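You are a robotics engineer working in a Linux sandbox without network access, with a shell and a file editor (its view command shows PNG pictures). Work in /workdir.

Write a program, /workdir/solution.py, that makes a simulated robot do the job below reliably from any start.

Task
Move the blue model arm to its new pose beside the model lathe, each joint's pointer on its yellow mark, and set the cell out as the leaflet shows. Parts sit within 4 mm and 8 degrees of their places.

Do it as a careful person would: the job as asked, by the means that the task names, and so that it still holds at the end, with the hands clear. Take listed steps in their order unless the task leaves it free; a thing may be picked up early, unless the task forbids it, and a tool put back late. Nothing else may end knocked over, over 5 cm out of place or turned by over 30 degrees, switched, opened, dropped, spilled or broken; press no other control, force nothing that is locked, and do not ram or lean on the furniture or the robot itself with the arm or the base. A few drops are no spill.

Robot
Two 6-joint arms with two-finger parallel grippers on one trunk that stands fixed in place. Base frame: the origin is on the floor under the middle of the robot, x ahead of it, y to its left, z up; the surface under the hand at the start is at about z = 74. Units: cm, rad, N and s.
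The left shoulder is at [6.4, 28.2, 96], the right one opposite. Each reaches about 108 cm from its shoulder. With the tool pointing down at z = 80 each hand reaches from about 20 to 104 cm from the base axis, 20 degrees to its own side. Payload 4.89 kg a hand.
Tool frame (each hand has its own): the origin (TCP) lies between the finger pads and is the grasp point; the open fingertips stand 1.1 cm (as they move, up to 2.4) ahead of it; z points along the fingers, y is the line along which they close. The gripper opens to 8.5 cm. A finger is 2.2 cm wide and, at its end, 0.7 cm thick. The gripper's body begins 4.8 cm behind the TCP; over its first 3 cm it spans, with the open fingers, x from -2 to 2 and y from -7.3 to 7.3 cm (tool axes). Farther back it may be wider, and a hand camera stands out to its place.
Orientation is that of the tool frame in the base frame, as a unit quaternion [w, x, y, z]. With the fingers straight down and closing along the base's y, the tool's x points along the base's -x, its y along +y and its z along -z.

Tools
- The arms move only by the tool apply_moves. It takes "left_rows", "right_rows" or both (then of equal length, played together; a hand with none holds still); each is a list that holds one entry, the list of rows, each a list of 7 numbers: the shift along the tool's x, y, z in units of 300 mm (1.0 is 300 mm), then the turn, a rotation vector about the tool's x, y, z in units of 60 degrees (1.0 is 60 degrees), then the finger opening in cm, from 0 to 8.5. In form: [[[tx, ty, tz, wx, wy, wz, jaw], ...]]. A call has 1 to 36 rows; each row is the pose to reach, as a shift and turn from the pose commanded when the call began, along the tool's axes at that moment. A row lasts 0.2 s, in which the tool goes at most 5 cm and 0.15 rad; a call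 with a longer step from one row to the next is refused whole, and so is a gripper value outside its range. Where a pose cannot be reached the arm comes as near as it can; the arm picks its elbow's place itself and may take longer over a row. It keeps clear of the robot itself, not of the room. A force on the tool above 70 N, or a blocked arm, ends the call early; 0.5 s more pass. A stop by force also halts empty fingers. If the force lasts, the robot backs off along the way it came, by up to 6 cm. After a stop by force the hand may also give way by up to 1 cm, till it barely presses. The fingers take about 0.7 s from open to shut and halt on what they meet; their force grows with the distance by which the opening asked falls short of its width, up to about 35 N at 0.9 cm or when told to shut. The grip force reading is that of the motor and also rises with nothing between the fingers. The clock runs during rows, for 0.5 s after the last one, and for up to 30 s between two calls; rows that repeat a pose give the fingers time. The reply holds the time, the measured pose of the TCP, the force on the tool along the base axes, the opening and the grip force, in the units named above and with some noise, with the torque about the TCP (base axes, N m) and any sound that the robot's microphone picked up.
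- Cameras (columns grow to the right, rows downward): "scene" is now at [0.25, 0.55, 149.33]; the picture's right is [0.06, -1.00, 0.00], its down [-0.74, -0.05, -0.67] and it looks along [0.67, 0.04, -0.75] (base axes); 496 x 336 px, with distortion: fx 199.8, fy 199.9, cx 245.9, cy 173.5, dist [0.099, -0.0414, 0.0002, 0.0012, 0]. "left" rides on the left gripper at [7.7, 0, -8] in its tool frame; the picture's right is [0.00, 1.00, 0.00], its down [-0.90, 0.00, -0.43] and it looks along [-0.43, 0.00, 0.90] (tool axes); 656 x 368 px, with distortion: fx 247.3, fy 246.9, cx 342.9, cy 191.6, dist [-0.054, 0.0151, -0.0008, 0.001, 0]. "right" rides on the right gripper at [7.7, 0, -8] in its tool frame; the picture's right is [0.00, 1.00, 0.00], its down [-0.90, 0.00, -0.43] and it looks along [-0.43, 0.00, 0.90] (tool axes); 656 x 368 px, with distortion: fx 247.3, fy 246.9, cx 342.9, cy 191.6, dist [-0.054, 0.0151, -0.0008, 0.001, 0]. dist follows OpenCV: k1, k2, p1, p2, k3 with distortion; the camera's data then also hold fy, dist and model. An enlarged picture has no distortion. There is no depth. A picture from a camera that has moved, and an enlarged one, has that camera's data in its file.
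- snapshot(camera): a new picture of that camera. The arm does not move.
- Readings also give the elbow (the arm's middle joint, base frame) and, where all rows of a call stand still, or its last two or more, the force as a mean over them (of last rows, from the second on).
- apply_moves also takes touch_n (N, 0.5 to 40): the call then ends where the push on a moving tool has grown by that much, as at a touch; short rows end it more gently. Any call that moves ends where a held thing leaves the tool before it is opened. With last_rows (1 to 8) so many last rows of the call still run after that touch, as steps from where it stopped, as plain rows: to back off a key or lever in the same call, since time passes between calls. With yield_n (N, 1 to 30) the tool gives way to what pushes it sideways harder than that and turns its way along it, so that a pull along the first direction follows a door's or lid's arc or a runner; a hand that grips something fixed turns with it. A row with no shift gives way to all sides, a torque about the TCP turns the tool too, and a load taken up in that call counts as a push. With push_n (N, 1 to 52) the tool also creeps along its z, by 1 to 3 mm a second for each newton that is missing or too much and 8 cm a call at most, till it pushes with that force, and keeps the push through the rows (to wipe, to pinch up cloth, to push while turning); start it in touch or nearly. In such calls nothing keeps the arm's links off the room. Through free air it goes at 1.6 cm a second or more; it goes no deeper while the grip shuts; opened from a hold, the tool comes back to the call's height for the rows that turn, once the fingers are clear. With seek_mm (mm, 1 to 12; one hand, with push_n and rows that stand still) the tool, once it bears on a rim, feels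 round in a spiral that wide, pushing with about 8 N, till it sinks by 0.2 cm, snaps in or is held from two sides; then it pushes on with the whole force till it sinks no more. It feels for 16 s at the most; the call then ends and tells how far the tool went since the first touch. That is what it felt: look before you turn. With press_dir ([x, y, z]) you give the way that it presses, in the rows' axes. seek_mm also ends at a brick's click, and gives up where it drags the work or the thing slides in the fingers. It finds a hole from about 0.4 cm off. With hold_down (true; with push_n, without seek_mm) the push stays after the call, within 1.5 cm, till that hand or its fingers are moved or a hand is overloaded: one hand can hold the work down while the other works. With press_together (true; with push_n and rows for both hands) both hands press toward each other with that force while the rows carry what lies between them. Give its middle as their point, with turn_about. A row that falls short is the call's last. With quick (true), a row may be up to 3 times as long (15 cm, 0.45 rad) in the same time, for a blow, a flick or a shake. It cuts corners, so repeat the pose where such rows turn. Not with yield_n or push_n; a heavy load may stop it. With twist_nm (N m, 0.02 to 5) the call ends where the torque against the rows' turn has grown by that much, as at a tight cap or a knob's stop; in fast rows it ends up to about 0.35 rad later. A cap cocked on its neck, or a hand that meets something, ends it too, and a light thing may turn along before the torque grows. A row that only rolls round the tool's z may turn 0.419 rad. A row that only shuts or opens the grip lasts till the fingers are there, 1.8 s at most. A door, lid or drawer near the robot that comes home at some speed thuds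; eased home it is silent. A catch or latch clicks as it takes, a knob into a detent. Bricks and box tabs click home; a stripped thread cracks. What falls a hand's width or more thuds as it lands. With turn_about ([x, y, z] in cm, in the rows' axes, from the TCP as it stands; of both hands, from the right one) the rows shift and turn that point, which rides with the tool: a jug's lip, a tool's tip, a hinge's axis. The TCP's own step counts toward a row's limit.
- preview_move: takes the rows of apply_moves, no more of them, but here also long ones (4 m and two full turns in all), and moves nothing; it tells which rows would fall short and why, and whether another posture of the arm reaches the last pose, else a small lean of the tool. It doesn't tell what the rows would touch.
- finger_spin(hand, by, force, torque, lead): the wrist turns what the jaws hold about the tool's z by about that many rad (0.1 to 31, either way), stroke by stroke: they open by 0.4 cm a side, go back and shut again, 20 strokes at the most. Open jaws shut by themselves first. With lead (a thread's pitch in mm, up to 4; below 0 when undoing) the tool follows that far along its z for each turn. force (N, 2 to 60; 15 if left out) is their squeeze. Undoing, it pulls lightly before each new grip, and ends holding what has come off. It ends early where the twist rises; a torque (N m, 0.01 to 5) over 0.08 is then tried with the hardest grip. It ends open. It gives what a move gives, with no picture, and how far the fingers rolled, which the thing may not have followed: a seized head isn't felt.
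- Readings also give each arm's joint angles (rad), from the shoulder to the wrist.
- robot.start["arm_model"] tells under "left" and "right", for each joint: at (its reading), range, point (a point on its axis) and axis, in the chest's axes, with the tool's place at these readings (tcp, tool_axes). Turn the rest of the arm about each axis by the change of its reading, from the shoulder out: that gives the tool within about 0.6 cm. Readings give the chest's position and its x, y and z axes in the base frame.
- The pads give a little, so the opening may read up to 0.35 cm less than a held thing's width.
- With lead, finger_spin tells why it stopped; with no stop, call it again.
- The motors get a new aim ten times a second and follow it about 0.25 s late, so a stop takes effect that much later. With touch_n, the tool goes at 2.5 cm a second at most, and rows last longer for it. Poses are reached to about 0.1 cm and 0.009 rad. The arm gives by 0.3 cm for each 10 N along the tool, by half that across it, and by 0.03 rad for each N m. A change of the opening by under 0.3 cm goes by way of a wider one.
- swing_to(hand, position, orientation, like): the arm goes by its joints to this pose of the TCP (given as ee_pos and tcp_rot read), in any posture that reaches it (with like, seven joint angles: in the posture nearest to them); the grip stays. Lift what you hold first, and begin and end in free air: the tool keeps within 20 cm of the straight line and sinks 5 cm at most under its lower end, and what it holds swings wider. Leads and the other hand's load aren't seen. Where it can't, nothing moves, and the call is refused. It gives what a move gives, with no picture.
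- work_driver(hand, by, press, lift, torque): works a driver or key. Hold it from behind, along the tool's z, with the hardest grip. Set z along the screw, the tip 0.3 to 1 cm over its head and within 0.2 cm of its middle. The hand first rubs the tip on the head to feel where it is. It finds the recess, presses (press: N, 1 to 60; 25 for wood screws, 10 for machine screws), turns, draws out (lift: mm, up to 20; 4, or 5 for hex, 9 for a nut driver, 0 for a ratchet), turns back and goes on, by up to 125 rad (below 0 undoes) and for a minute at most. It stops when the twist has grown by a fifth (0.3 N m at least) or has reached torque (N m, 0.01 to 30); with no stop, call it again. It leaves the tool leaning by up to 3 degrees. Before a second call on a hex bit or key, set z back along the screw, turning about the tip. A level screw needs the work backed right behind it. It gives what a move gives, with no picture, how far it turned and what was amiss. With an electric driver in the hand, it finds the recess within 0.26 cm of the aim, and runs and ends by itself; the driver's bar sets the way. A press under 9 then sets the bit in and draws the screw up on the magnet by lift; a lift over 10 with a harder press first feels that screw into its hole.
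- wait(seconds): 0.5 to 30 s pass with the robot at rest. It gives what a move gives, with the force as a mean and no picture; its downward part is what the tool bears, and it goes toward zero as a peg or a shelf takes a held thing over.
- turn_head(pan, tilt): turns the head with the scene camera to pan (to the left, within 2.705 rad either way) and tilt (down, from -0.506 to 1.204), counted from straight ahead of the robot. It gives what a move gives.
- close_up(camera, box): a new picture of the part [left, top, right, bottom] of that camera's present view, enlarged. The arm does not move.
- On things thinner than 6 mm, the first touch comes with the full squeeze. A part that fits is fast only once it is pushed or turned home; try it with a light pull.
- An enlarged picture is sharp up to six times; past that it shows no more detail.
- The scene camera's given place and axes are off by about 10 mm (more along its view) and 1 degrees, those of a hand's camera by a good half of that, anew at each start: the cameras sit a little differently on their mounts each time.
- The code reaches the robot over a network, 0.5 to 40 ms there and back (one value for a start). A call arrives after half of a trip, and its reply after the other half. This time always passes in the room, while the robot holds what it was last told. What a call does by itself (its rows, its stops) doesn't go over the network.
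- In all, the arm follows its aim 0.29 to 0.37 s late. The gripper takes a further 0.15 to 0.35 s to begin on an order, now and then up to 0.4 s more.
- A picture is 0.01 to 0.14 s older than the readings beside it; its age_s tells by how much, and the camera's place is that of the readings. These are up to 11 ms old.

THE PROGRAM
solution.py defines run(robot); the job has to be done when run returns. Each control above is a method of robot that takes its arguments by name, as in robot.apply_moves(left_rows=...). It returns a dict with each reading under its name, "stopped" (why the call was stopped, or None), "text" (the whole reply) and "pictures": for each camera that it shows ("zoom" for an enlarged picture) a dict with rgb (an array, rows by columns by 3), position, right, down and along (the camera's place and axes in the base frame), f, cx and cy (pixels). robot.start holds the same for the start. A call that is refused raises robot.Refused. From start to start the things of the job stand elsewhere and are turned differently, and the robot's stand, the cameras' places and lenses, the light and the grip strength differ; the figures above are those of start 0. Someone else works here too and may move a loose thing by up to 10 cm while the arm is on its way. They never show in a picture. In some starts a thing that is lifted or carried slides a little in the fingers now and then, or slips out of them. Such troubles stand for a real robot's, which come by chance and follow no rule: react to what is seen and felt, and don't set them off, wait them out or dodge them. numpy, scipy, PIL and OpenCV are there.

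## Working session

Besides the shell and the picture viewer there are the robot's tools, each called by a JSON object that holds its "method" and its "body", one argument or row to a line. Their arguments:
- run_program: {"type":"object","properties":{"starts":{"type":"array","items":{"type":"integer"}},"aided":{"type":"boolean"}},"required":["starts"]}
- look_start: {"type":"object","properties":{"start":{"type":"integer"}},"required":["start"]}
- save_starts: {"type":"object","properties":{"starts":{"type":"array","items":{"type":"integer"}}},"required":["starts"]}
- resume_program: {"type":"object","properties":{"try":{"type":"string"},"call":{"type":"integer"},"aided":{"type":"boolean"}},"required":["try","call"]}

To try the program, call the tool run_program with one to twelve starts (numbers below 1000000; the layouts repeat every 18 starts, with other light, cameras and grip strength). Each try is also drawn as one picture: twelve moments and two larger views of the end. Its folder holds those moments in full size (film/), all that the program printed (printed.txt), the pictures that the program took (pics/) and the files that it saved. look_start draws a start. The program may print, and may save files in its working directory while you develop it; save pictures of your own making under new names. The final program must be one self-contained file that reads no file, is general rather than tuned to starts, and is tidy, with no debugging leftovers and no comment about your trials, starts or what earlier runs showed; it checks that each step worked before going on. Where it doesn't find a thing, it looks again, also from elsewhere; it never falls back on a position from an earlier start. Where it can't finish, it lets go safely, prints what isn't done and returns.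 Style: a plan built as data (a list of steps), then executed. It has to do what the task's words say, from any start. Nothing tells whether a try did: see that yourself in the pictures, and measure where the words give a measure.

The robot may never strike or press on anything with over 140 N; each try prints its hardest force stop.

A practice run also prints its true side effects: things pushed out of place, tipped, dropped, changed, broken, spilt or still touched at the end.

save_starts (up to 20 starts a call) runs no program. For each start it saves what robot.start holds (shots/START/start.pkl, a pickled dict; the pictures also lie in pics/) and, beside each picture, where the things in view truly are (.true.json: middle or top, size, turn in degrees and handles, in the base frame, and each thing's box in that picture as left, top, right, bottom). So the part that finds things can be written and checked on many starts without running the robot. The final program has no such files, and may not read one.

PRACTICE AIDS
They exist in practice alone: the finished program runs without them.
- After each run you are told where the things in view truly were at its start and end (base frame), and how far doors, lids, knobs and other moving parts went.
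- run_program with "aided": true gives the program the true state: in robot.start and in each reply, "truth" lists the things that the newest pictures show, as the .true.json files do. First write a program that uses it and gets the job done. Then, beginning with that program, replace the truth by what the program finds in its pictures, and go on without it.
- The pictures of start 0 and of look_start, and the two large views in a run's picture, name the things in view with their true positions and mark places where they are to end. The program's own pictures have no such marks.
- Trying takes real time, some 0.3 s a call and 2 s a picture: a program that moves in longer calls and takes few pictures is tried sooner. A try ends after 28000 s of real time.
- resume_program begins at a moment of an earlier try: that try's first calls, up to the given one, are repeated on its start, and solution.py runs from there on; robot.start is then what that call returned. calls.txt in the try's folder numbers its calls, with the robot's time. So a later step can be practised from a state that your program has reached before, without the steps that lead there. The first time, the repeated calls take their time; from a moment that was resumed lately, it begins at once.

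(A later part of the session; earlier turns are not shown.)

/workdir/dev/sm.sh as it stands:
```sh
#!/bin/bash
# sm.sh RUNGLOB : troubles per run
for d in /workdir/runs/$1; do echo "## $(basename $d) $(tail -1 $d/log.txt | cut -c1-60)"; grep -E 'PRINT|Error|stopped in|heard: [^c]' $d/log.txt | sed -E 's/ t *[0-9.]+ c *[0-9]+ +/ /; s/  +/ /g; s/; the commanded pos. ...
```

{"method": "run_program", "body": {
  "starts": [2,9,37,43,46,48,49,51,52],
  "aided": true
}}

```text
start 2: the program ran to its end; ended at 1045 s after 495 calls; force stops 0; side effects: none; picture: runs/021_start2/film.png
truly, at the start (base frame, cm): model plinth middle [73.5, -37.5, 75.6], turned 132.0 degrees; model station middle [61.2, -47.4, 77.9], turned 22.0 degrees; model drilling machine middle [89.0, -46.3, 82.2], turned 41.0 degrees; model magazine middle [90.1, 21.2, 77.5], turned -66.0 degrees; model fence middle [80.7, 17.5, 79.0], turned -109.0 degrees; model fence middle [70.4, 30.9, 79.0], turned -106.0 degrees; blue model arm middle [71.0, -5.8, 76.3], turned 117.0 degrees; model wrist middle [68.9, -1.7, 84.0], turned to 15.0 degrees (shut -90.0, open 90.0); model forearm middle [71.5, -6.8, 87.9], turned to 60.0 degrees (shut -75.0, open 60.0); model upper arm middle [72.5, -8.7, 86.9], turned to -30.0 degrees (shut -60.0, open 75.0); model turret middle [71.0, -5.8, 80.3], turned to 0.0 degrees (shut -165.0, open 165.0)
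truly, at the end (base frame, cm): model plinth middle [65.5, -17.5, 76.8], turned -90.0 degrees; model station middle [71.5, -25.0, 79.1], turned -90.0 degrees; model drilling machine middle [82.8, -26.5, 83.4], turned -90.0 degrees; model magazine middle [63.5, -8.0, 78.7], turned -90.0 degrees; model fence middle [66.0, -30.5, 80.2], turned -90.0 degrees; model fence middle [66.0, 9.3, 80.2], turned -90.0 degrees; blue model arm middle [65.5, -17.5, 78.5], turned -90.0 degrees
truly, parts that move: model wrist turns from -90 (shut) to 90 (open) degrees: 15 at the start, -47.3 to 15.1 on the way, -44.8 at the end; model forearm turns from -75 (shut) to 60 (open) degrees: 60 at the start, 14.3 to 60 on the way, 15.4 at the end; model upper arm turns from -60 (shut) to 75 (open) degrees: -30 at the start, -30 to 31 on the way, 30.5 at the end; model turret turns from -165 (shut) to 165 (open) degrees: 0 at the start, -0.2 to 135 on the way, 135 at the end
0 troubles; The cell is set out.

start 9: the program ran to its end; ended at 959 s after 410 calls; force stops 0; side effects: none; picture: runs/021_start9/film.png
truly, at the start (base frame, cm): model plinth middle [63.3, -40.2, 75.6], turned 147.0 degrees; model station middle [64.3, -24.3, 77.9], turned -148.0 degrees; model drilling machine middle [78.2, -25.5, 82.2], turned 101.0 degrees; model magazine middle [53.8, 32.9, 77.5], turned -97.0 degrees; model fence middle [64.5, 35.4, 79.0], turned -77.0 degrees; model fence middle [64.7, 46.0, 79.0], turned -119.0 degrees; blue model arm middle [60.2, -2.1, 76.3], turned -129.0 degrees; model forearm middle [60.9, -1.2, 87.9], turned to 60.0 degrees (shut -75.0, open 60.0); model upper arm middle [62.2, 0.4, 86.9], turned to -30.0 degrees (shut -60.0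, open 75.0); model wrist middle [57.3, -5.7, 84.0], turned to 15.0 degrees (shut -90.0, open 90.0); model turret middle [60.2, -2.1, 80.3], turned to 0.0 degrees (shut -165.0, open 165.0)
truly, at the end (base frame, cm): model plinth middle [55.5, -2.5, 76.8], turned -89.0 degrees; model station middle [61.5, -10.0, 79.1], turned -90.0 degrees; model drilling machine middle [72.8, -11.5, 83.4], turned -90.0 degrees; model magazine middle [53.8, 32.9, 77.5], turned -97.0 degrees; model fence middle [64.5, 35.4, 79.0], turned -77.0 degrees; model fence middle [64.7, 46.0, 79.0], turned -119.0 degrees; blue model arm middle [55.6, -2.5, 78.5], turned -89.0 degrees
truly, parts that move: model forearm turns from -75 (shut) to 60 (open) degrees: 60 at the start, 14.7 to 60 on the way, 15.4 at the end; model upper arm turns from -60 (shut) to 75 (open) degrees: -30 at the start, -30.3 to 31.7 on the way, 30.6 at the end; model wrist turns from -90 (shut) to 90 (open) degrees: 15 at the start, -46.6 to 15.1 on the way, -44.8 at the end; model turret turns from -165 (shut) to 165 (open) degrees: 0 at the start, -0.1 to 134.6 on the way, 134.6 at the end
8 troubles; Not done: set the drill on its pegs; set the magaz

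start 37: the program ran to its end; ended at 1027 s after 473 calls; force stops 0; side effects: none; picture: runs/021_start37/film.png
truly, at the start (base frame, cm): model plinth middle [70.6, -31.9, 75.6], turned 64.0 degrees; model station middle [65.9, -41.1, 77.9], turned 14.0 degrees; model drilling machine middle [76.9, -43.0, 82.2], turned 65.0 degrees; model magazine middle [52.0, 26.7, 77.5], turned -142.0 degrees; model fence middle [75.0, 24.8, 79.0], turned -119.0 degrees; model fence middle [62.8, 28.9, 79.0], turned -117.0 degrees; blue model arm middle [58.5, 6.0, 76.3], turned -49.0 degrees; model forearm middle [57.7, 6.9, 87.9], turned to 60.0 degrees (shut -75.0, open 60.0); model upper arm middle [56.3, 8.5, 86.9], turned to -30.0 degrees (shut -60.0, open 75.0); model wrist middle [61.5, 2.6, 84.0], turned to 15.0 degrees (shut -90.0, open 90.0); model turret middle [58.5, 6.0, 80.3], turned to 0.0 degrees (shut -165.0, open 165.0); model leaflet middle [95.9, -5.0, 98.3], turned -90.0 degrees
truly, at the end (base frame, cm): model plinth middle [55.5, -12.5, 76.8], turned -90.0 degrees; model station middle [61.5, -20.0, 79.1], turned -90.0 degrees; model drilling machine middle [72.8, -21.5, 83.4], turned -90.0 degrees; model magazine middle [53.5, -3.0, 78.7], turned 90.0 degrees; model fence middle [56.0, -25.5, 80.2], turned -90.0 degrees; model fence middle [56.0, 14.3, 80.2], turned -90.0 degrees; blue model arm middle [55.5, -12.4, 78.5], turned -90.0 degrees
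truly, parts that move: model forearm turns from -75 (shut) to 60 (open) degrees: 60 at the start, 14.8 to 60 on the way, 15.5 at the end; model upper arm turns from -60 (shut) to 75 (open) degrees: -30 at the start, -30.1 to 30.7 on the way, 30.3 at the end; model wrist turns from -90 (shut) to 90 (open) degrees: 15 at the start, -47.2 to 15.1 on the way, -44.8 at the end; model turret turns from -165 (shut) to 165 (open) degrees: 0 at the start, 0 to 135 on the way, 135 at the end
1 troubles; The cell is set out.

start 43: the program ran to its end; ended at 1084 s after 523 calls; force stops 0; side effects: none; picture: runs/021_start43/film.png
truly, at the start (base frame, cm): model plinth middle [74.6, -37.1, 75.6], turned 171.0 degrees; model station middle [66.6, -49.0, 77.9], turned -123.0 degrees; model drilling machine middle [88.0, -39.2, 82.2], turned 91.0 degrees; model magazine middle [84.1, 24.9, 77.5], turned -29.0 degrees; model fence middle [66.6, 20.7, 79.0], turned -97.0 degrees; model fence middle [83.0, 33.6, 79.0], turned -63.0 degrees; blue model arm middle [61.5, 30.5, 75.1], turned 89.0 degrees; model upper arm middle [61.5, 27.0, 85.6], turned to -32.0 degrees (shut -60.0, open 75.0); model forearm middle [61.5, 29.1, 86.7], turned to 60.0 degrees (shut -75.0, open 60.0); model wrist middle [61.6, 34.9, 82.9], turned to 15.3 degrees (shut -90.0, open 90.0); model turret middle [61.5, 30.5, 79.1], turned to -0.0 degrees (shut -165.0, open 165.0)
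truly, at the end (base frame, cm): model plinth middle [60.5, -12.5, 76.8], turned -90.0 degrees; model station middle [66.5, -20.0, 79.1], turned -90.0 degrees; model drilling machine middle [77.8, -21.5, 83.4], turned -90.0 degrees; model magazine middle [58.5, -3.0, 78.7], turned -90.0 degrees; model fence middle [61.0, -25.5, 80.2], turned -90.0 degrees; model fence middle [61.0, 14.3, 80.2], turned -90.0 degrees; blue model arm middle [60.5, -12.5, 78.5], turned -90.0 degrees
truly, parts that move: model upper arm turns from -60 (shut) to 75 (open) degrees: -32 at the start, -32 to 30.7 on the way, 30.5 at the end; model forearm turns from -75 (shut) to 60 (open) degrees: 60 at the start, 14.9 to 60 on the way, 15.5 at the end; model wrist turns from -90 (shut) to 90 (open) degrees: 15.3 at the start, -46.4 to 15.3 on the way, -44.8 at the end; model turret turns from -165 (shut) to 165 (open) degrees: -0 at the start, -0.2 to 134.9 on the way, 134.9 at the end
1 troubles; The cell is set out.

start 46: the program ran to its end; ended at 924 s after 463 calls; force stops 0; side effects: none; picture: runs/021_start46/film.png
truly, at the start (base frame, cm): model plinth middle [64.5, -28.8, 75.6], turned -29.0 degrees; model station middle [70.6, -18.6, 77.9], turned 104.0 degrees; model drilling machine middle [86.9, -27.8, 82.2], turned -69.0 degrees; model magazine middle [52.1, 43.9, 77.5], turned -156.0 degrees; model fence middle [77.9, 40.9, 79.0], turned -102.0 degrees; model fence middle [66.0, 39.5, 79.0], turned -117.0 degrees; blue model arm middle [66.4, 18.1, 76.3], turned 87.0 degrees; model forearm middle [66.3, 16.9, 87.9], turned to 60.0 degrees (shut -75.0, open 60.0); model upper arm middle [66.2, 14.8, 86.9], turned to -30.0 degrees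 (shut -60.0, open 75.0); model wrist middle [66.6, 22.6, 84.0], turned to 15.0 degrees (shut -90.0, open 90.0); model turret middle [66.4, 18.1, 80.3], turned to 0.0 degrees (shut -165.0, open 165.0)
truly, at the end (base frame, cm): model plinth middle [60.5, 2.5, 76.8], turned -90.0 degrees; model station middle [66.5, -5.0, 79.1], turned -90.0 degrees; model drilling machine middle [77.8, -6.5, 83.4], turned -89.0 degrees; model magazine middle [58.5, 12.0, 78.7], turned -90.0 degrees; model fence middle [61.0, 29.3, 80.2], turned -90.0 degrees; model fence middle [61.0, -10.5, 80.2], turned -90.0 degrees; blue model arm middle [60.5, 2.5, 78.5], turned -90.0 degrees
truly, parts that move: model forearm turns from -75 (shut) to 60 (open) degrees: 60 at the start, 15 to 60 on the way, 16.8 at the end; model upper arm turns from -60 (shut) to 75 (open) degrees: -30 at the start, -30.3 to 30.6 on the way, 30.2 at the end; model wrist turns from -90 (shut) to 90 (open) degrees: 15 at the start, -45.8 to 15.1 on the way, -44.8 at the end; model turret turns from -165 (shut) to 165 (open) degrees: 0 at the start, -0.4 to 134.8 on the way, 134.8 at the end
0 troubles; The cell is set out.

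start 48: the program ran to its end; ended at 975 s after 451 calls; force stops 0; side effects: none; picture: runs/021_start48/film.png
truly, at the start (base frame, cm): model plinth middle [69.8, -35.0, 75.6], turned -22.0 degrees; model station middle [54.8, -35.0, 77.9], turned -71.0 degrees; model drilling machine middle [81.7, -36.8, 82.2], turned 137.0 degrees; model magazine middle [61.2, 24.6, 77.5], turned 17.0 degrees; model fence middle [82.6, 23.3, 79.0], turned -92.0 degrees; model fence middle [58.8, 34.8, 79.0], turned -107.0 degrees; blue model arm middle [51.2, 5.1, 75.1], turned -67.0 degrees; model forearm middle [50.7, 6.3, 86.7], turned to 60.0 degrees (shut -75.0, open 60.0); model upper arm middle [49.9, 8.3, 85.6], turned to -31.9 degrees (shut -60.0, open 75.0); model wrist middle [52.9, 0.9, 82.9], turned to 15.3 degrees (shut -90.0, open 90.0); model turret middle [51.2, 5.1, 79.1], turned to 0.0 degrees (shut -165.0, open 165.0)
truly, at the end (base frame, cm): model plinth middle [60.5, -12.5, 76.8], turned -90.0 degrees; model station middle [66.5, -20.0, 79.1], turned -90.0 degrees; model drilling machine middle [77.8, -21.5, 83.4], turned -90.0 degrees; model magazine middle [58.5, -3.0, 78.7], turned -90.0 degrees; model fence middle [61.0, -25.5, 80.2], turned -90.0 degrees; model fence middle [61.0, 14.3, 80.2], turned -90.0 degrees; blue model arm middle [60.5, -12.4, 78.5], turned -90.0 degrees
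truly, parts that move: model forearm turns from -75 (shut) to 60 (open) degrees: 60 at the start, 15.2 to 60 on the way, 15.5 at the end; model upper arm turns from -60 (shut) to 75 (open) degrees: -31.9 at the start, -32.5 to 30.9 on the way, 30 at the end; model wrist turns from -90 (shut) to 90 (open) degrees: 15.3 at the start, -46.4 to 15.3 on the way, -44.8 at the end; model turret turns from -165 (shut) to 165 (open) degrees: 0 at the start, -1.2 to 134.9 on the way, 134.9 at the end
0 troubles; The cell is set out.

start 49: the program ran to its end; ended at 1064 s after 504 calls; force stops 0; side effects: none; picture: runs/021_start49/film.png
truly, at the start (base frame, cm): model plinth middle [41.1, -26.8, 75.6], turned -176.0 degrees; model station middle [60.4, -23.5, 77.9], turned 145.0 degrees; model drilling machine middle [73.1, -32.8, 82.2], turned 76.0 degrees; model magazine middle [43.4, 35.3, 77.5], turned 59.0 degrees; model fence middle [72.2, 31.4, 79.0], turned -119.0 degrees; model fence middle [57.9, 43.3, 79.0], turned -122.0 degrees; blue model arm middle [50.2, 11.3, 76.3], turned 49.0 degrees; model forearm middle [49.5, 10.4, 87.9], turned to 60.0 degrees (shut -75.0, open 60.0); model upper arm middle [48.1, 8.8, 86.9], turned to -30.0 degrees (shut -60.0, open 75.0); model wrist middle [53.2, 14.8, 84.0], turned to 15.0 degrees (shut -90.0, open 90.0); model turret middle [50.2, 11.3, 80.3], turned to 0.0 degrees (shut -165.0, open 165.0); model leaflet middle [90.9, 5.0, 98.3], turned -90.0 degrees
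truly, at the end (base frame, cm): model plinth middle [50.5, -2.4, 76.8], turned -90.0 degrees; model station middle [56.5, -10.0, 79.1], turned -90.0 degrees; model drilling machine middle [67.8, -11.5, 83.4], turned -90.0 degrees; model magazine middle [48.5, 7.0, 78.7], turned -90.0 degrees; model fence middle [51.0, -15.5, 80.2], turned -90.0 degrees; model fence middle [51.0, 24.3, 80.2], turned -90.0 degrees; blue model arm middle [50.5, -2.4, 78.5], turned -89.0 degrees
truly, parts that move: model forearm turns from -75 (shut) to 60 (open) degrees: 60 at the start, 15 to 60 on the way, 15.5 at the end; model upper arm turns from -60 (shut) to 75 (open) degrees: -30 at the start, -30.2 to 31 on the way, 30.5 at the end; model wrist turns from -90 (shut) to 90 (open) degrees: 15 at the start, -47.3 to 15.1 on the way, -44.8 at the end; model turret turns from -165 (shut) to 165 (open) degrees: 0 at the start, -0.2 to 133.9 on the way, 133.9 at the end
1 troubles; The cell is set out.

start 51: the program ran to its end; ended at 1436 s after 625 calls; force stops 0; side effects: none; picture: runs/021_start51/film.png
truly, at the start (base frame, cm): model plinth middle [47.5, -30.6, 75.6], turned -161.0 degrees; model station middle [65.3, -32.0, 77.9], turned 1.0 degrees; model drilling machine middle [80.2, -25.3, 82.2], turned 1.0 degrees; model magazine middle [55.9, 36.2, 77.5], turned 17.0 degrees; model fence middle [77.7, 30.6, 79.0], turned -91.0 degrees; model fence middle [66.6, 42.1, 79.0], turned -108.0 degrees; blue model arm middle [65.5, 15.2, 76.3], turned -78.0 degrees; model upper arm middle [64.8, 18.4, 86.9], turned to -30.0 degrees (shut -60.0, open 75.0); model forearm middle [65.2, 16.3, 87.9], turned to 60.0 degrees (shut -75.0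, open 60.0); model wrist middle [66.4, 10.7, 84.0], turned to 15.0 degrees (shut -90.0, open 90.0); model turret middle [65.5, 15.2, 80.3], turned to 0.0 degrees (shut -165.0, open 165.0)
truly, at the end (base frame, cm): model plinth middle [55.5, -2.5, 76.8], turned -90.0 degrees; model station middle [61.5, -10.0, 79.1], turned -90.0 degrees; model drilling machine middle [72.8, -11.5, 83.4], turned -90.0 degrees; model magazine middle [53.5, 7.0, 78.7], turned 90.0 degrees; model fence middle [56.0, -15.5, 80.2], turned -90.0 degrees; model fence middle [56.0, 24.3, 80.2], turned -90.0 degrees; blue model arm middle [55.5, -2.5, 78.5], turned -90.0 degrees
truly, parts that move: model upper arm turns from -60 (shut) to 75 (open) degrees: -30 at the start, -30.2 to 31.3 on the way, 30.5 at the end; model forearm turns from -75 (shut) to 60 (open) degrees: 60 at the start, 14.2 to 60 on the way, 15.4 at the end; model wrist turns from -90 (shut) to 90 (open) degrees: 15 at the start, -46 to 15.1 on the way, -44.8 at the end; model turret turns from -165 (shut) to 165 (open) degrees: 0 at the start, 0 to 135.5 on the way, 135.2 at the end
13 troubles; Not done: set the drill on its pegs; look the cell

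start 52: the program ran to its end; ended at 978 s after 403 calls; force stops 0; side effects: none; picture: runs/021_start52/film.png
truly, at the start (base frame, cm): model plinth middle [50.3, -35.0, 75.6], turned 70.0 degrees; model station middle [62.3, -38.5, 77.9], turned -76.0 degrees; model drilling machine middle [74.5, -34.0, 82.2], turned 71.0 degrees; model magazine middle [71.0, 41.1, 77.5], turned -76.0 degrees; model fence middle [61.6, 27.9, 79.0], turned -74.0 degrees; model fence middle [79.0, 30.1, 79.0], turned -65.0 degrees; blue model arm middle [60.7, -4.5, 76.3], turned -179.0 degrees; model forearm middle [61.8, -4.5, 87.9], turned to 60.0 degrees (shut -75.0, open 60.0); model upper arm middle [64.0, -4.4, 86.9], turned to -30.0 degrees (shut -60.0, open 75.0); model wrist middle [56.1, -4.5, 84.0], turned to 15.0 degrees (shut -90.0, open 90.0); model turret middle [60.7, -4.5, 80.3], turned to 0.0 degrees (shut -165.0, open 165.0)
truly, at the end (base frame, cm): model plinth middle [55.5, -7.5, 76.8], turned -90.0 degrees; model station middle [61.5, -15.0, 79.1], turned -90.0 degrees; model drilling machine middle [72.8, -16.5, 83.4], turned -90.0 degrees; model magazine middle [71.0, 41.1, 77.5], turned -76.0 degrees; model fence middle [61.6, 27.9, 79.0], turned -74.0 degrees; model fence middle [79.0, 30.1, 79.0], turned -65.0 degrees; blue model arm middle [55.5, -7.5, 78.5], turned -90.0 degrees
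truly, parts that move: model forearm turns from -75 (shut) to 60 (open) degrees: 60 at the start, 14.8 to 60 on the way, 15.4 at the end; model upper arm turns from -60 (shut) to 75 (open) degrees: -30 at the start, -35.1 to 31.2 on the way, 30.7 at the end; model wrist turns from -90 (shut) to 90 (open) degrees: 15 at the start, -48.3 to 15.9 on the way, -44.8 at the end; model turret turns from -165 (shut) to 165 (open) degrees: 0 at the start, -1.5 to 135 on the way, 135 at the end
8 troubles; Not done: set the drill on its pegs; set the magaz
```

```bash
cd /workdir; dev/sm.sh '021_*'; python3 dev/slips.py '021_*'
```

```text
## 021_start2 real 1174 cpu 173
 495 The cell is set out.
## 021_start37 real 1133 cpu 158
 238 set the station on its pegs: a close look does not show the station where it should be
 473 The cell is set out.
## 021_start43 real 1142 cpu 166
 42 set the plinth on its pegs: the pictures do not show the plinth where it was
 523 The cell is set out.
## 021_start46 real 1008 cpu 130
 463 The cell is set out.
## 021_start48 real 1078 cpu 152
 451 The cell is set out.
## 021_start49 real 1194 cpu 168
 379 send left 10 {} False miss [-0.98 1.8 -0.33] 9.9 F [0. 0.8 0.5] gap 0.00 row 6 (left hand): the held thing left the tool
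 379 set the right fence on its pegs: the left hand was stopped on its way
 504 The cell is set out.
## 021_start51 real 1450 cpu 216
 319 set the drill on its pegs: a close look does not show the drill where it should be
 331 set the drill on its pegs: a close look does not show the drill where it should be
 343 set the drill on its pegs: a close look does not show the drill where it should be
 355 set the drill on its pegs: a close look does not show the drill where it should be
 522 look the cell over: a close look does not show the drill where it should be
 534 set the drill on its pegs: a close look does not show the drill where it should be
 546 set the drill on its pegs: a close look does not show the drill where it should be
 558 set the drill on its pegs: a close look does not show the drill where it should be
## 021_start52 real 1018 cpu 133
 312 set the drill on its pegs: a close look does not show the drill where it should be
 324 set the drill on its pegs: a close look does not show the drill where it should be
 336 set the drill on its pegs: a close look does not show the drill where it should be
 348 set the drill on its pegs: a close look does not show the drill where it should be
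 360 set the drill on its pegs: a close look does not show the drill where it should be
 372 set the drill on its pegs: a close look does not show the drill where it should be
 384 set the drill on its pegs: a close look does not show the drill where it should be
 396 set the drill on its pegs: a close look does not show the drill where it should be
## 021_start9 real 1038 cpu 124
 319 set the drill on its pegs: a close look does not show the drill where it should be
 331 set the drill on its pegs: a close look does not show the drill where it should be
 343 set the drill on its pegs: a close look does not show the drill where it should be
 355 set the drill on its pegs: a close look does not show the drill where it should be
 367 set the drill on its pegs: a close look does not show the drill where it should be
 379 set the drill on its pegs: a close look does not show the drill where it should be
 391 set the drill on its pegs: a close look does not show the drill where it should be
 403 set the drill on its pegs: a close look does not show the drill where it should be
021_start48 88 odel a moved [-0.6 -0.   0.5] tilt 1 7 gap 2.08 2.08 F 18.2 dt 3.3 held 5.9 foot 76.6 
021_start49 90 odel a moved [ 0.5 -0.   0.4] tilt 0 4 gap 2.09 2.09 F 18.2 dt 2.8 held 2.8 foot 76.9 
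021_start49 94 odel a moved [0.3 0.1 0.3] tilt 4 6 gap 2.09 2.09 F 18.2 dt 4.9 held 7.7 foot 76.7 
021_start49 360 fence moved [ 0.2 -0.   0.5] tilt 0 3 gap 0.57 0.57 F 28.1 dt 3.3 held 20.8 foot 76.9 
021_start49 366 fence moved [ 1.7 -0.   2.4] tilt 2 6 gap 0.57 0.58 F 29.4 dt 3.2 held 28.8 foot 74.2 
021_start49 379 fence moved [0.2 0.5 2.2] tilt 1 1 gap 0.58 0.0 F 24.9 dt 1.9 held 44.9 foot 75.2 stopped in row 6 (left hand): the held t
021_start52 47 odel a moved [ 1.2 -0.1  1.9] tilt 0 0 gap 2.11 2.11 F 29.5 dt 3.3 held 3.3 foot 75.2 
```

```bash
cd /workdir; wc -l dev/p*.py; ls runs | tail -30
```

```text
  107 dev/p1_geometry.py
  116 dev/p2_solids.py
  191 dev/p3_models.py
  206 dev/p4_robot.py
  230 dev/p5_vision.py
  164 dev/p6_finding.py
  225 dev/p7_cell.py
  196 dev/p8_watch.py
  439 dev/p9_job.py
 1874 total
013_start25
013_start27
013_start29
013_start30
013_start32
013_start35
016_start0
016_start2
016_start3
016_start4
019_start0
019_start2
019_start3
019_start5
020_start11
020_start14
020_start2
020_start4
020_start6
020_start8
020_start9
021_start2
021_start37
021_start43
021_start46
021_start48
021_start49
021_start51
021_start52
021_start9
```

```bash
cd /workdir; cat dev/p8*.py
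```

```text
# ---------------------------------------------------------------- keeping track of the parts

ANY_WAY = [1, 1, 0.5, 5, 5, 5, 0, 5, 5, 8]      # how far a rough pose may be off, as fit takes it
UPRIGHT = [1, 1, 0, 0, 0, 5, 0, 3, 3, 5]
SURE, FAIR = 0.75, 0.58     # the part of its edges that leaves no doubt of a thing, and one that will do
ALL_SIDES = (0, 60, -60, 30, -30, 90, -90, 130, -130, 180)


def tour(cell):
    """Pictures of the whole table from all three cameras; each tour takes them from other sides."""
    skew = (0, 25, -25)[cell.surveys % 3]
    cell.surveys += 1
    views = []
    for hand in cell.hands:
        outward = SIDES[hand.side]
        cell.park(cell.other(hand))
        middle, side = cell.patch([-22, 22], [-15, 9]), cell.patch([-21 * outward, -55 * outward], [-18, 24], 5)
        sights = [(middle, 0, 52, 42), (middle, -90, 68, 40), (middle, -140, 78, 38), (side, -90, 70, 48),
                  (side, 0, 75, 50), (side, 90, 70, 48), (middle, 90, 68, 40)]
        views += [cell.look(hand, points, outward * azimuth + skew, elevation, distance)
                  for points, azimuth, elevation, distance in sights]
    cell.park(*cell.hands)
    views += [cell.shoot(cell.scene, cell.patch(xs, [-19, 22], 8)) for xs in ([-60, -15], [-24, 24], [15, 60])]
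    return [view for view in views if view]


def survey(cell):
    """Find the board, learn from it how the cameras sit and see colours, and find the parts."""
    view = cell.shoot(cell.scene, grid([40, 100], [-45, 45], [BOARD_HEIGHT]))
    cell.set_board(spot_board(view))
    cell.set_board(fit(cell.ground[0], [view], cell.fixed, [5, 5, 0, 0, 0, 5], [3, 1.5, 0.8])[0].pose)
    cell.parts = {"unseen": Thing(Model("unseen", [box("grey", 130, (-22, 50), (0, TALLEST - 1))]), cell.board)}
    views = tour(cell)
    cell.parts = {}
    cameras = [cell.scene, *cell.cameras.values()]
    for reaches, ink in (([4, 2.5, 1.5, 0.8, 0.5], False), ([0.5, 0.3, 0.2, 0.15], True)):
        board, counts = fit(cell.ground[0], views, cell.fixed, [5, 5, 0, 0, 0, 3], reaches, cameras, ink)
        cell.set_board(board.pose)
    blank = carry(cell.board, grid(spread(-21, 21, 1), spread(-14, 2, 1), [0]))
    for camera in cameras:
        own = [view for view in views if view.camera is camera]
        if support(counts[[view in own for view in views]]) < 0.35:
            raise Trouble(f"the {camera.name} camera does not show the board's printed outlines where they belong")
        camera.white = np.median(np.vstack([sample(view.tone, view.pixels(blank)[None])[0][view.shows(blank, cell.fixed)]
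                                            for view in own]), 0)
    cell.calibrated = True
    search_table(cell, views)


def levelled(cell, thing):
    """The thing standing upright on the surface under its middle."""
    x, y, z = cell.on_board(thing.pose)[:3, 3]
    level = min([-1.2, 0, *[place[2] for place in thing.model.places]], key=lambda level: abs(level - z))
    return replace(thing, pose=shift(*thing.pose[:2, 3], BOARD_HEIGHT + level) @ turn("z", heading(thing.pose)))


def credit(thing, counts, sights):
    """The support that a thing's edges give it, or zero unless its edges and colours together bear it out."""
    odds, area = likeness(thing, sights, thing.links[None])[:, 0]
    enough = np.clip(3 * (SURE - support(counts)), 0, 0.6) * area
    return support(counts) if support(counts) > 0.4 and odds > enough else 0.0


def refine(rough, sights, others, slack, scales):
    """Fit a thing from its rough pose, searching ever more widely till it fits well: its credit, and the thing."""
    best = (0.0, None)
    for scale, reaches in [(0, [0.2, 0.12]), *[(scale, [0.5, 0.3, 0.2, 0.12]) for scale in scales]]:
        thing = polish(rough, sights, scale * np.array(slack)) if scale else rough
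        thing, counts = fit(thing, [sight.view for sight in sights], others, slack, reaches)
        worth = credit(thing, counts, sights)
        if worth > best[0] + 0.03:
            best = (worth, thing)
        if best[0] > SURE:
            break
    return best


def measure(cell, name, rough, views, least):
    """Fit a part to the views, and note it if they bear it out well enough; tell that, and if they show its front."""
    others = cell.standing(name)
    sights = [Sight(view, cell.ground, others) for view in views]
    if rough.model is ARM:
        for joint in (1, 0, 1, 2, 3) if name in cell.seated else (1, 2, 3):
            rough = bend(rough, joint, views[:3], others)
    worth, thing = refine(levelled(cell, rough), sights, others, UPRIGHT, [0])
    if worth < SURE:
        more, free = refine(rough, sights, others, ANY_WAY, [0, 0.8, 2.4])
        if more > worth + 0.03:
            worth, thing = more, free
            if within(levelled(cell, free).pose, free.pose, 0.3, 2.5):
                thing = fit(levelled(cell, free), views, others, UPRIGHT, [0.3, 0.2, 0.12])[0]
    if worth < least:
        return 0.0, False
    cell.parts[name], plain = (thing, True) if name in cell.seated else face(thing, views, others)
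    return worth, plain


def detect(cell, name, views, tiles):
    """Look for a part where it was and on some tiles of spots, and note it if it is there."""
    worth, plain = measure(cell, name, cell.parts[name], views, FAIR) if name in cell.parts else (0.0, False)
    if not worth:
        sights = [Sight(view, cell.ground, cell.standing(name)) for view in views]
        sought = cell.parts.get(name, Thing(PARTS[name], cell.board))
        rough = max((sweep(sought, sights, spots) for spots in tiles), key=lambda result: result[0])[1]
        if rough:
            worth, plain = measure(cell, name, polish(rough, sights, 0.8 * np.array(ANY_WAY)), views, 0.4)
    if worth:
        cell.missing.discard(name)
        (cell.doubtful.discard if plain and worth > FAIR else cell.doubtful.add)(name)


def search_table(cell, views):
    tiles = [cell.spots(x + spread(0, 26, 1.5), y + spread(0, 26, 1.5)) for x, y in grid(range(-65, 65, 26), [-22, 4])]
    for name in PARTS:
        if name in cell.missing:
            detect(cell, name, views, tiles)


def find_missing(cell):
    """Look for each missing part round where it was last seen, and then all over the table."""
    for name in PARTS:
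        if name in cell.missing and name in cell.parts:
            x, y, _ = cell.on_board(cell.parts[name].pose)[:3, 3]
            hand = cell.nearer(cell.parts[name].pose[:3, 3])
            cell.park(cell.other(hand))
            region = cell.patch([x - 15, x + 15], [y - 15, y + 15], 8)
            views = cell.look_round(hand, region, ALL_SIDES, 65, 44, [], 3)
            detect(cell, name, views, [cell.spots(x + spread(-15, 15, 1.2), y + spread(-15, 15, 1.2))])
    if cell.missing:
        search_table(cell, tour(cell))
    if cell.missing:
        raise Trouble("no picture shows the " + " or the ".join(sorted(cell.missing)))


def lose(cell, name, seen):
    """Note that a part is not where it was thought to be, and break off."""
    cell.missing.add(name)
    cell.seated.pop(name, None)
    raise Trouble(seen)


def review(cell, *held):
    """See that each loose part, but for those held, still stands where it did."""
    view = cell.shoot(cell.scene, np.vstack([part.skin(5) for part in cell.parts.values()]))
    for name in cell.parts.keys() - cell.seated.keys() - set(held):
        part = cell.parts[name]
        odds, area = likeness(part, [Sight(view, cell.ground, cell.standing(name))], part.links[None])[:, 0]
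        if area > 10 and odds < 0.3 * area:
            lose(cell, name, f"the {name} is no longer where it stood")


def examine(cell, hand, name):
    """Measure a part from close by and from two sides, and note whether it sits on its pegs."""
    part, others = cell.parts[name], cell.standing(name)
    sides = ALL_SIDES
    if part.model is ARM:
        across = heading(cell.on_board(part.links[1]))
        sides = sorted(wrap(across + np.array([0, 25, -25, 45, -45, 180, 155, 205, 135, 225])),
                       key=lambda side: abs(side) / 4 + 90 - abs(90 - abs(wrap(side - across))))
    round_it = (hand, part.skin(2), sides, 40, 16 + 1.2 * part.body.radius)
    views = cell.look_round(*round_it, others) or cell.look_round(*round_it, [])
    worth, plain = measure(cell, name, part, views, FAIR) if views else (0.0, False)
    if not worth:
        lose(cell, name, f"a close look does not show the {name} where it should be")
    if plain:
        cell.doubtful.discard(name)
    part = cell.parts[name]
    stands = cell.on_board(part.pose)
    cell.seated.pop(name, None)
    for place, way in itertools.product(part.model.places, same_ways(part.model)):
        if within(shift(*place) @ way, stands, 0.3, 7 if part.model is ARM else 4) and lean(stands) < 2:
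            cell.seated[name] = place
    if part.model is ARM and name in cell.seated:
        cell.parts[name] = part.varied(np.array([0, 0, 0, 0, 0, -1, 1, 0, 0, 0]) * heading(stands))


def same_ways(model):
    return [turn("z", 360 * k / model.same) for k in range(model.same)]


def track(cell, hand, name, thing, slack, thorough=False):
    """A part as the cameras show it from where they are, or None if it is not near the pose given.

    Unless the look is to be thorough, the hand's own camera will do if it shows the part where it is expected.
    """
    others, sights = cell.standing(name), []
    for camera in (cell.cameras[hand], cell.scene, cell.cameras[cell.other(hand)]):
        view = cell.shoot(camera, thing.skin(2))
        sights += [Sight(view, cell.ground, others)] if view else []
        if view and camera.hand is hand and not thorough:
            worth, seen = refine(thing, sights, others, slack, [0])
            if worth > SURE and within(thing.pose, seen.pose, 0.35, 2.0):
                return seen
    worth, seen = refine(thing, sights, others, slack, [0, 1, 2.5]) if sights else (0.0, None)
    return seen if worth > 0.5 else None
```

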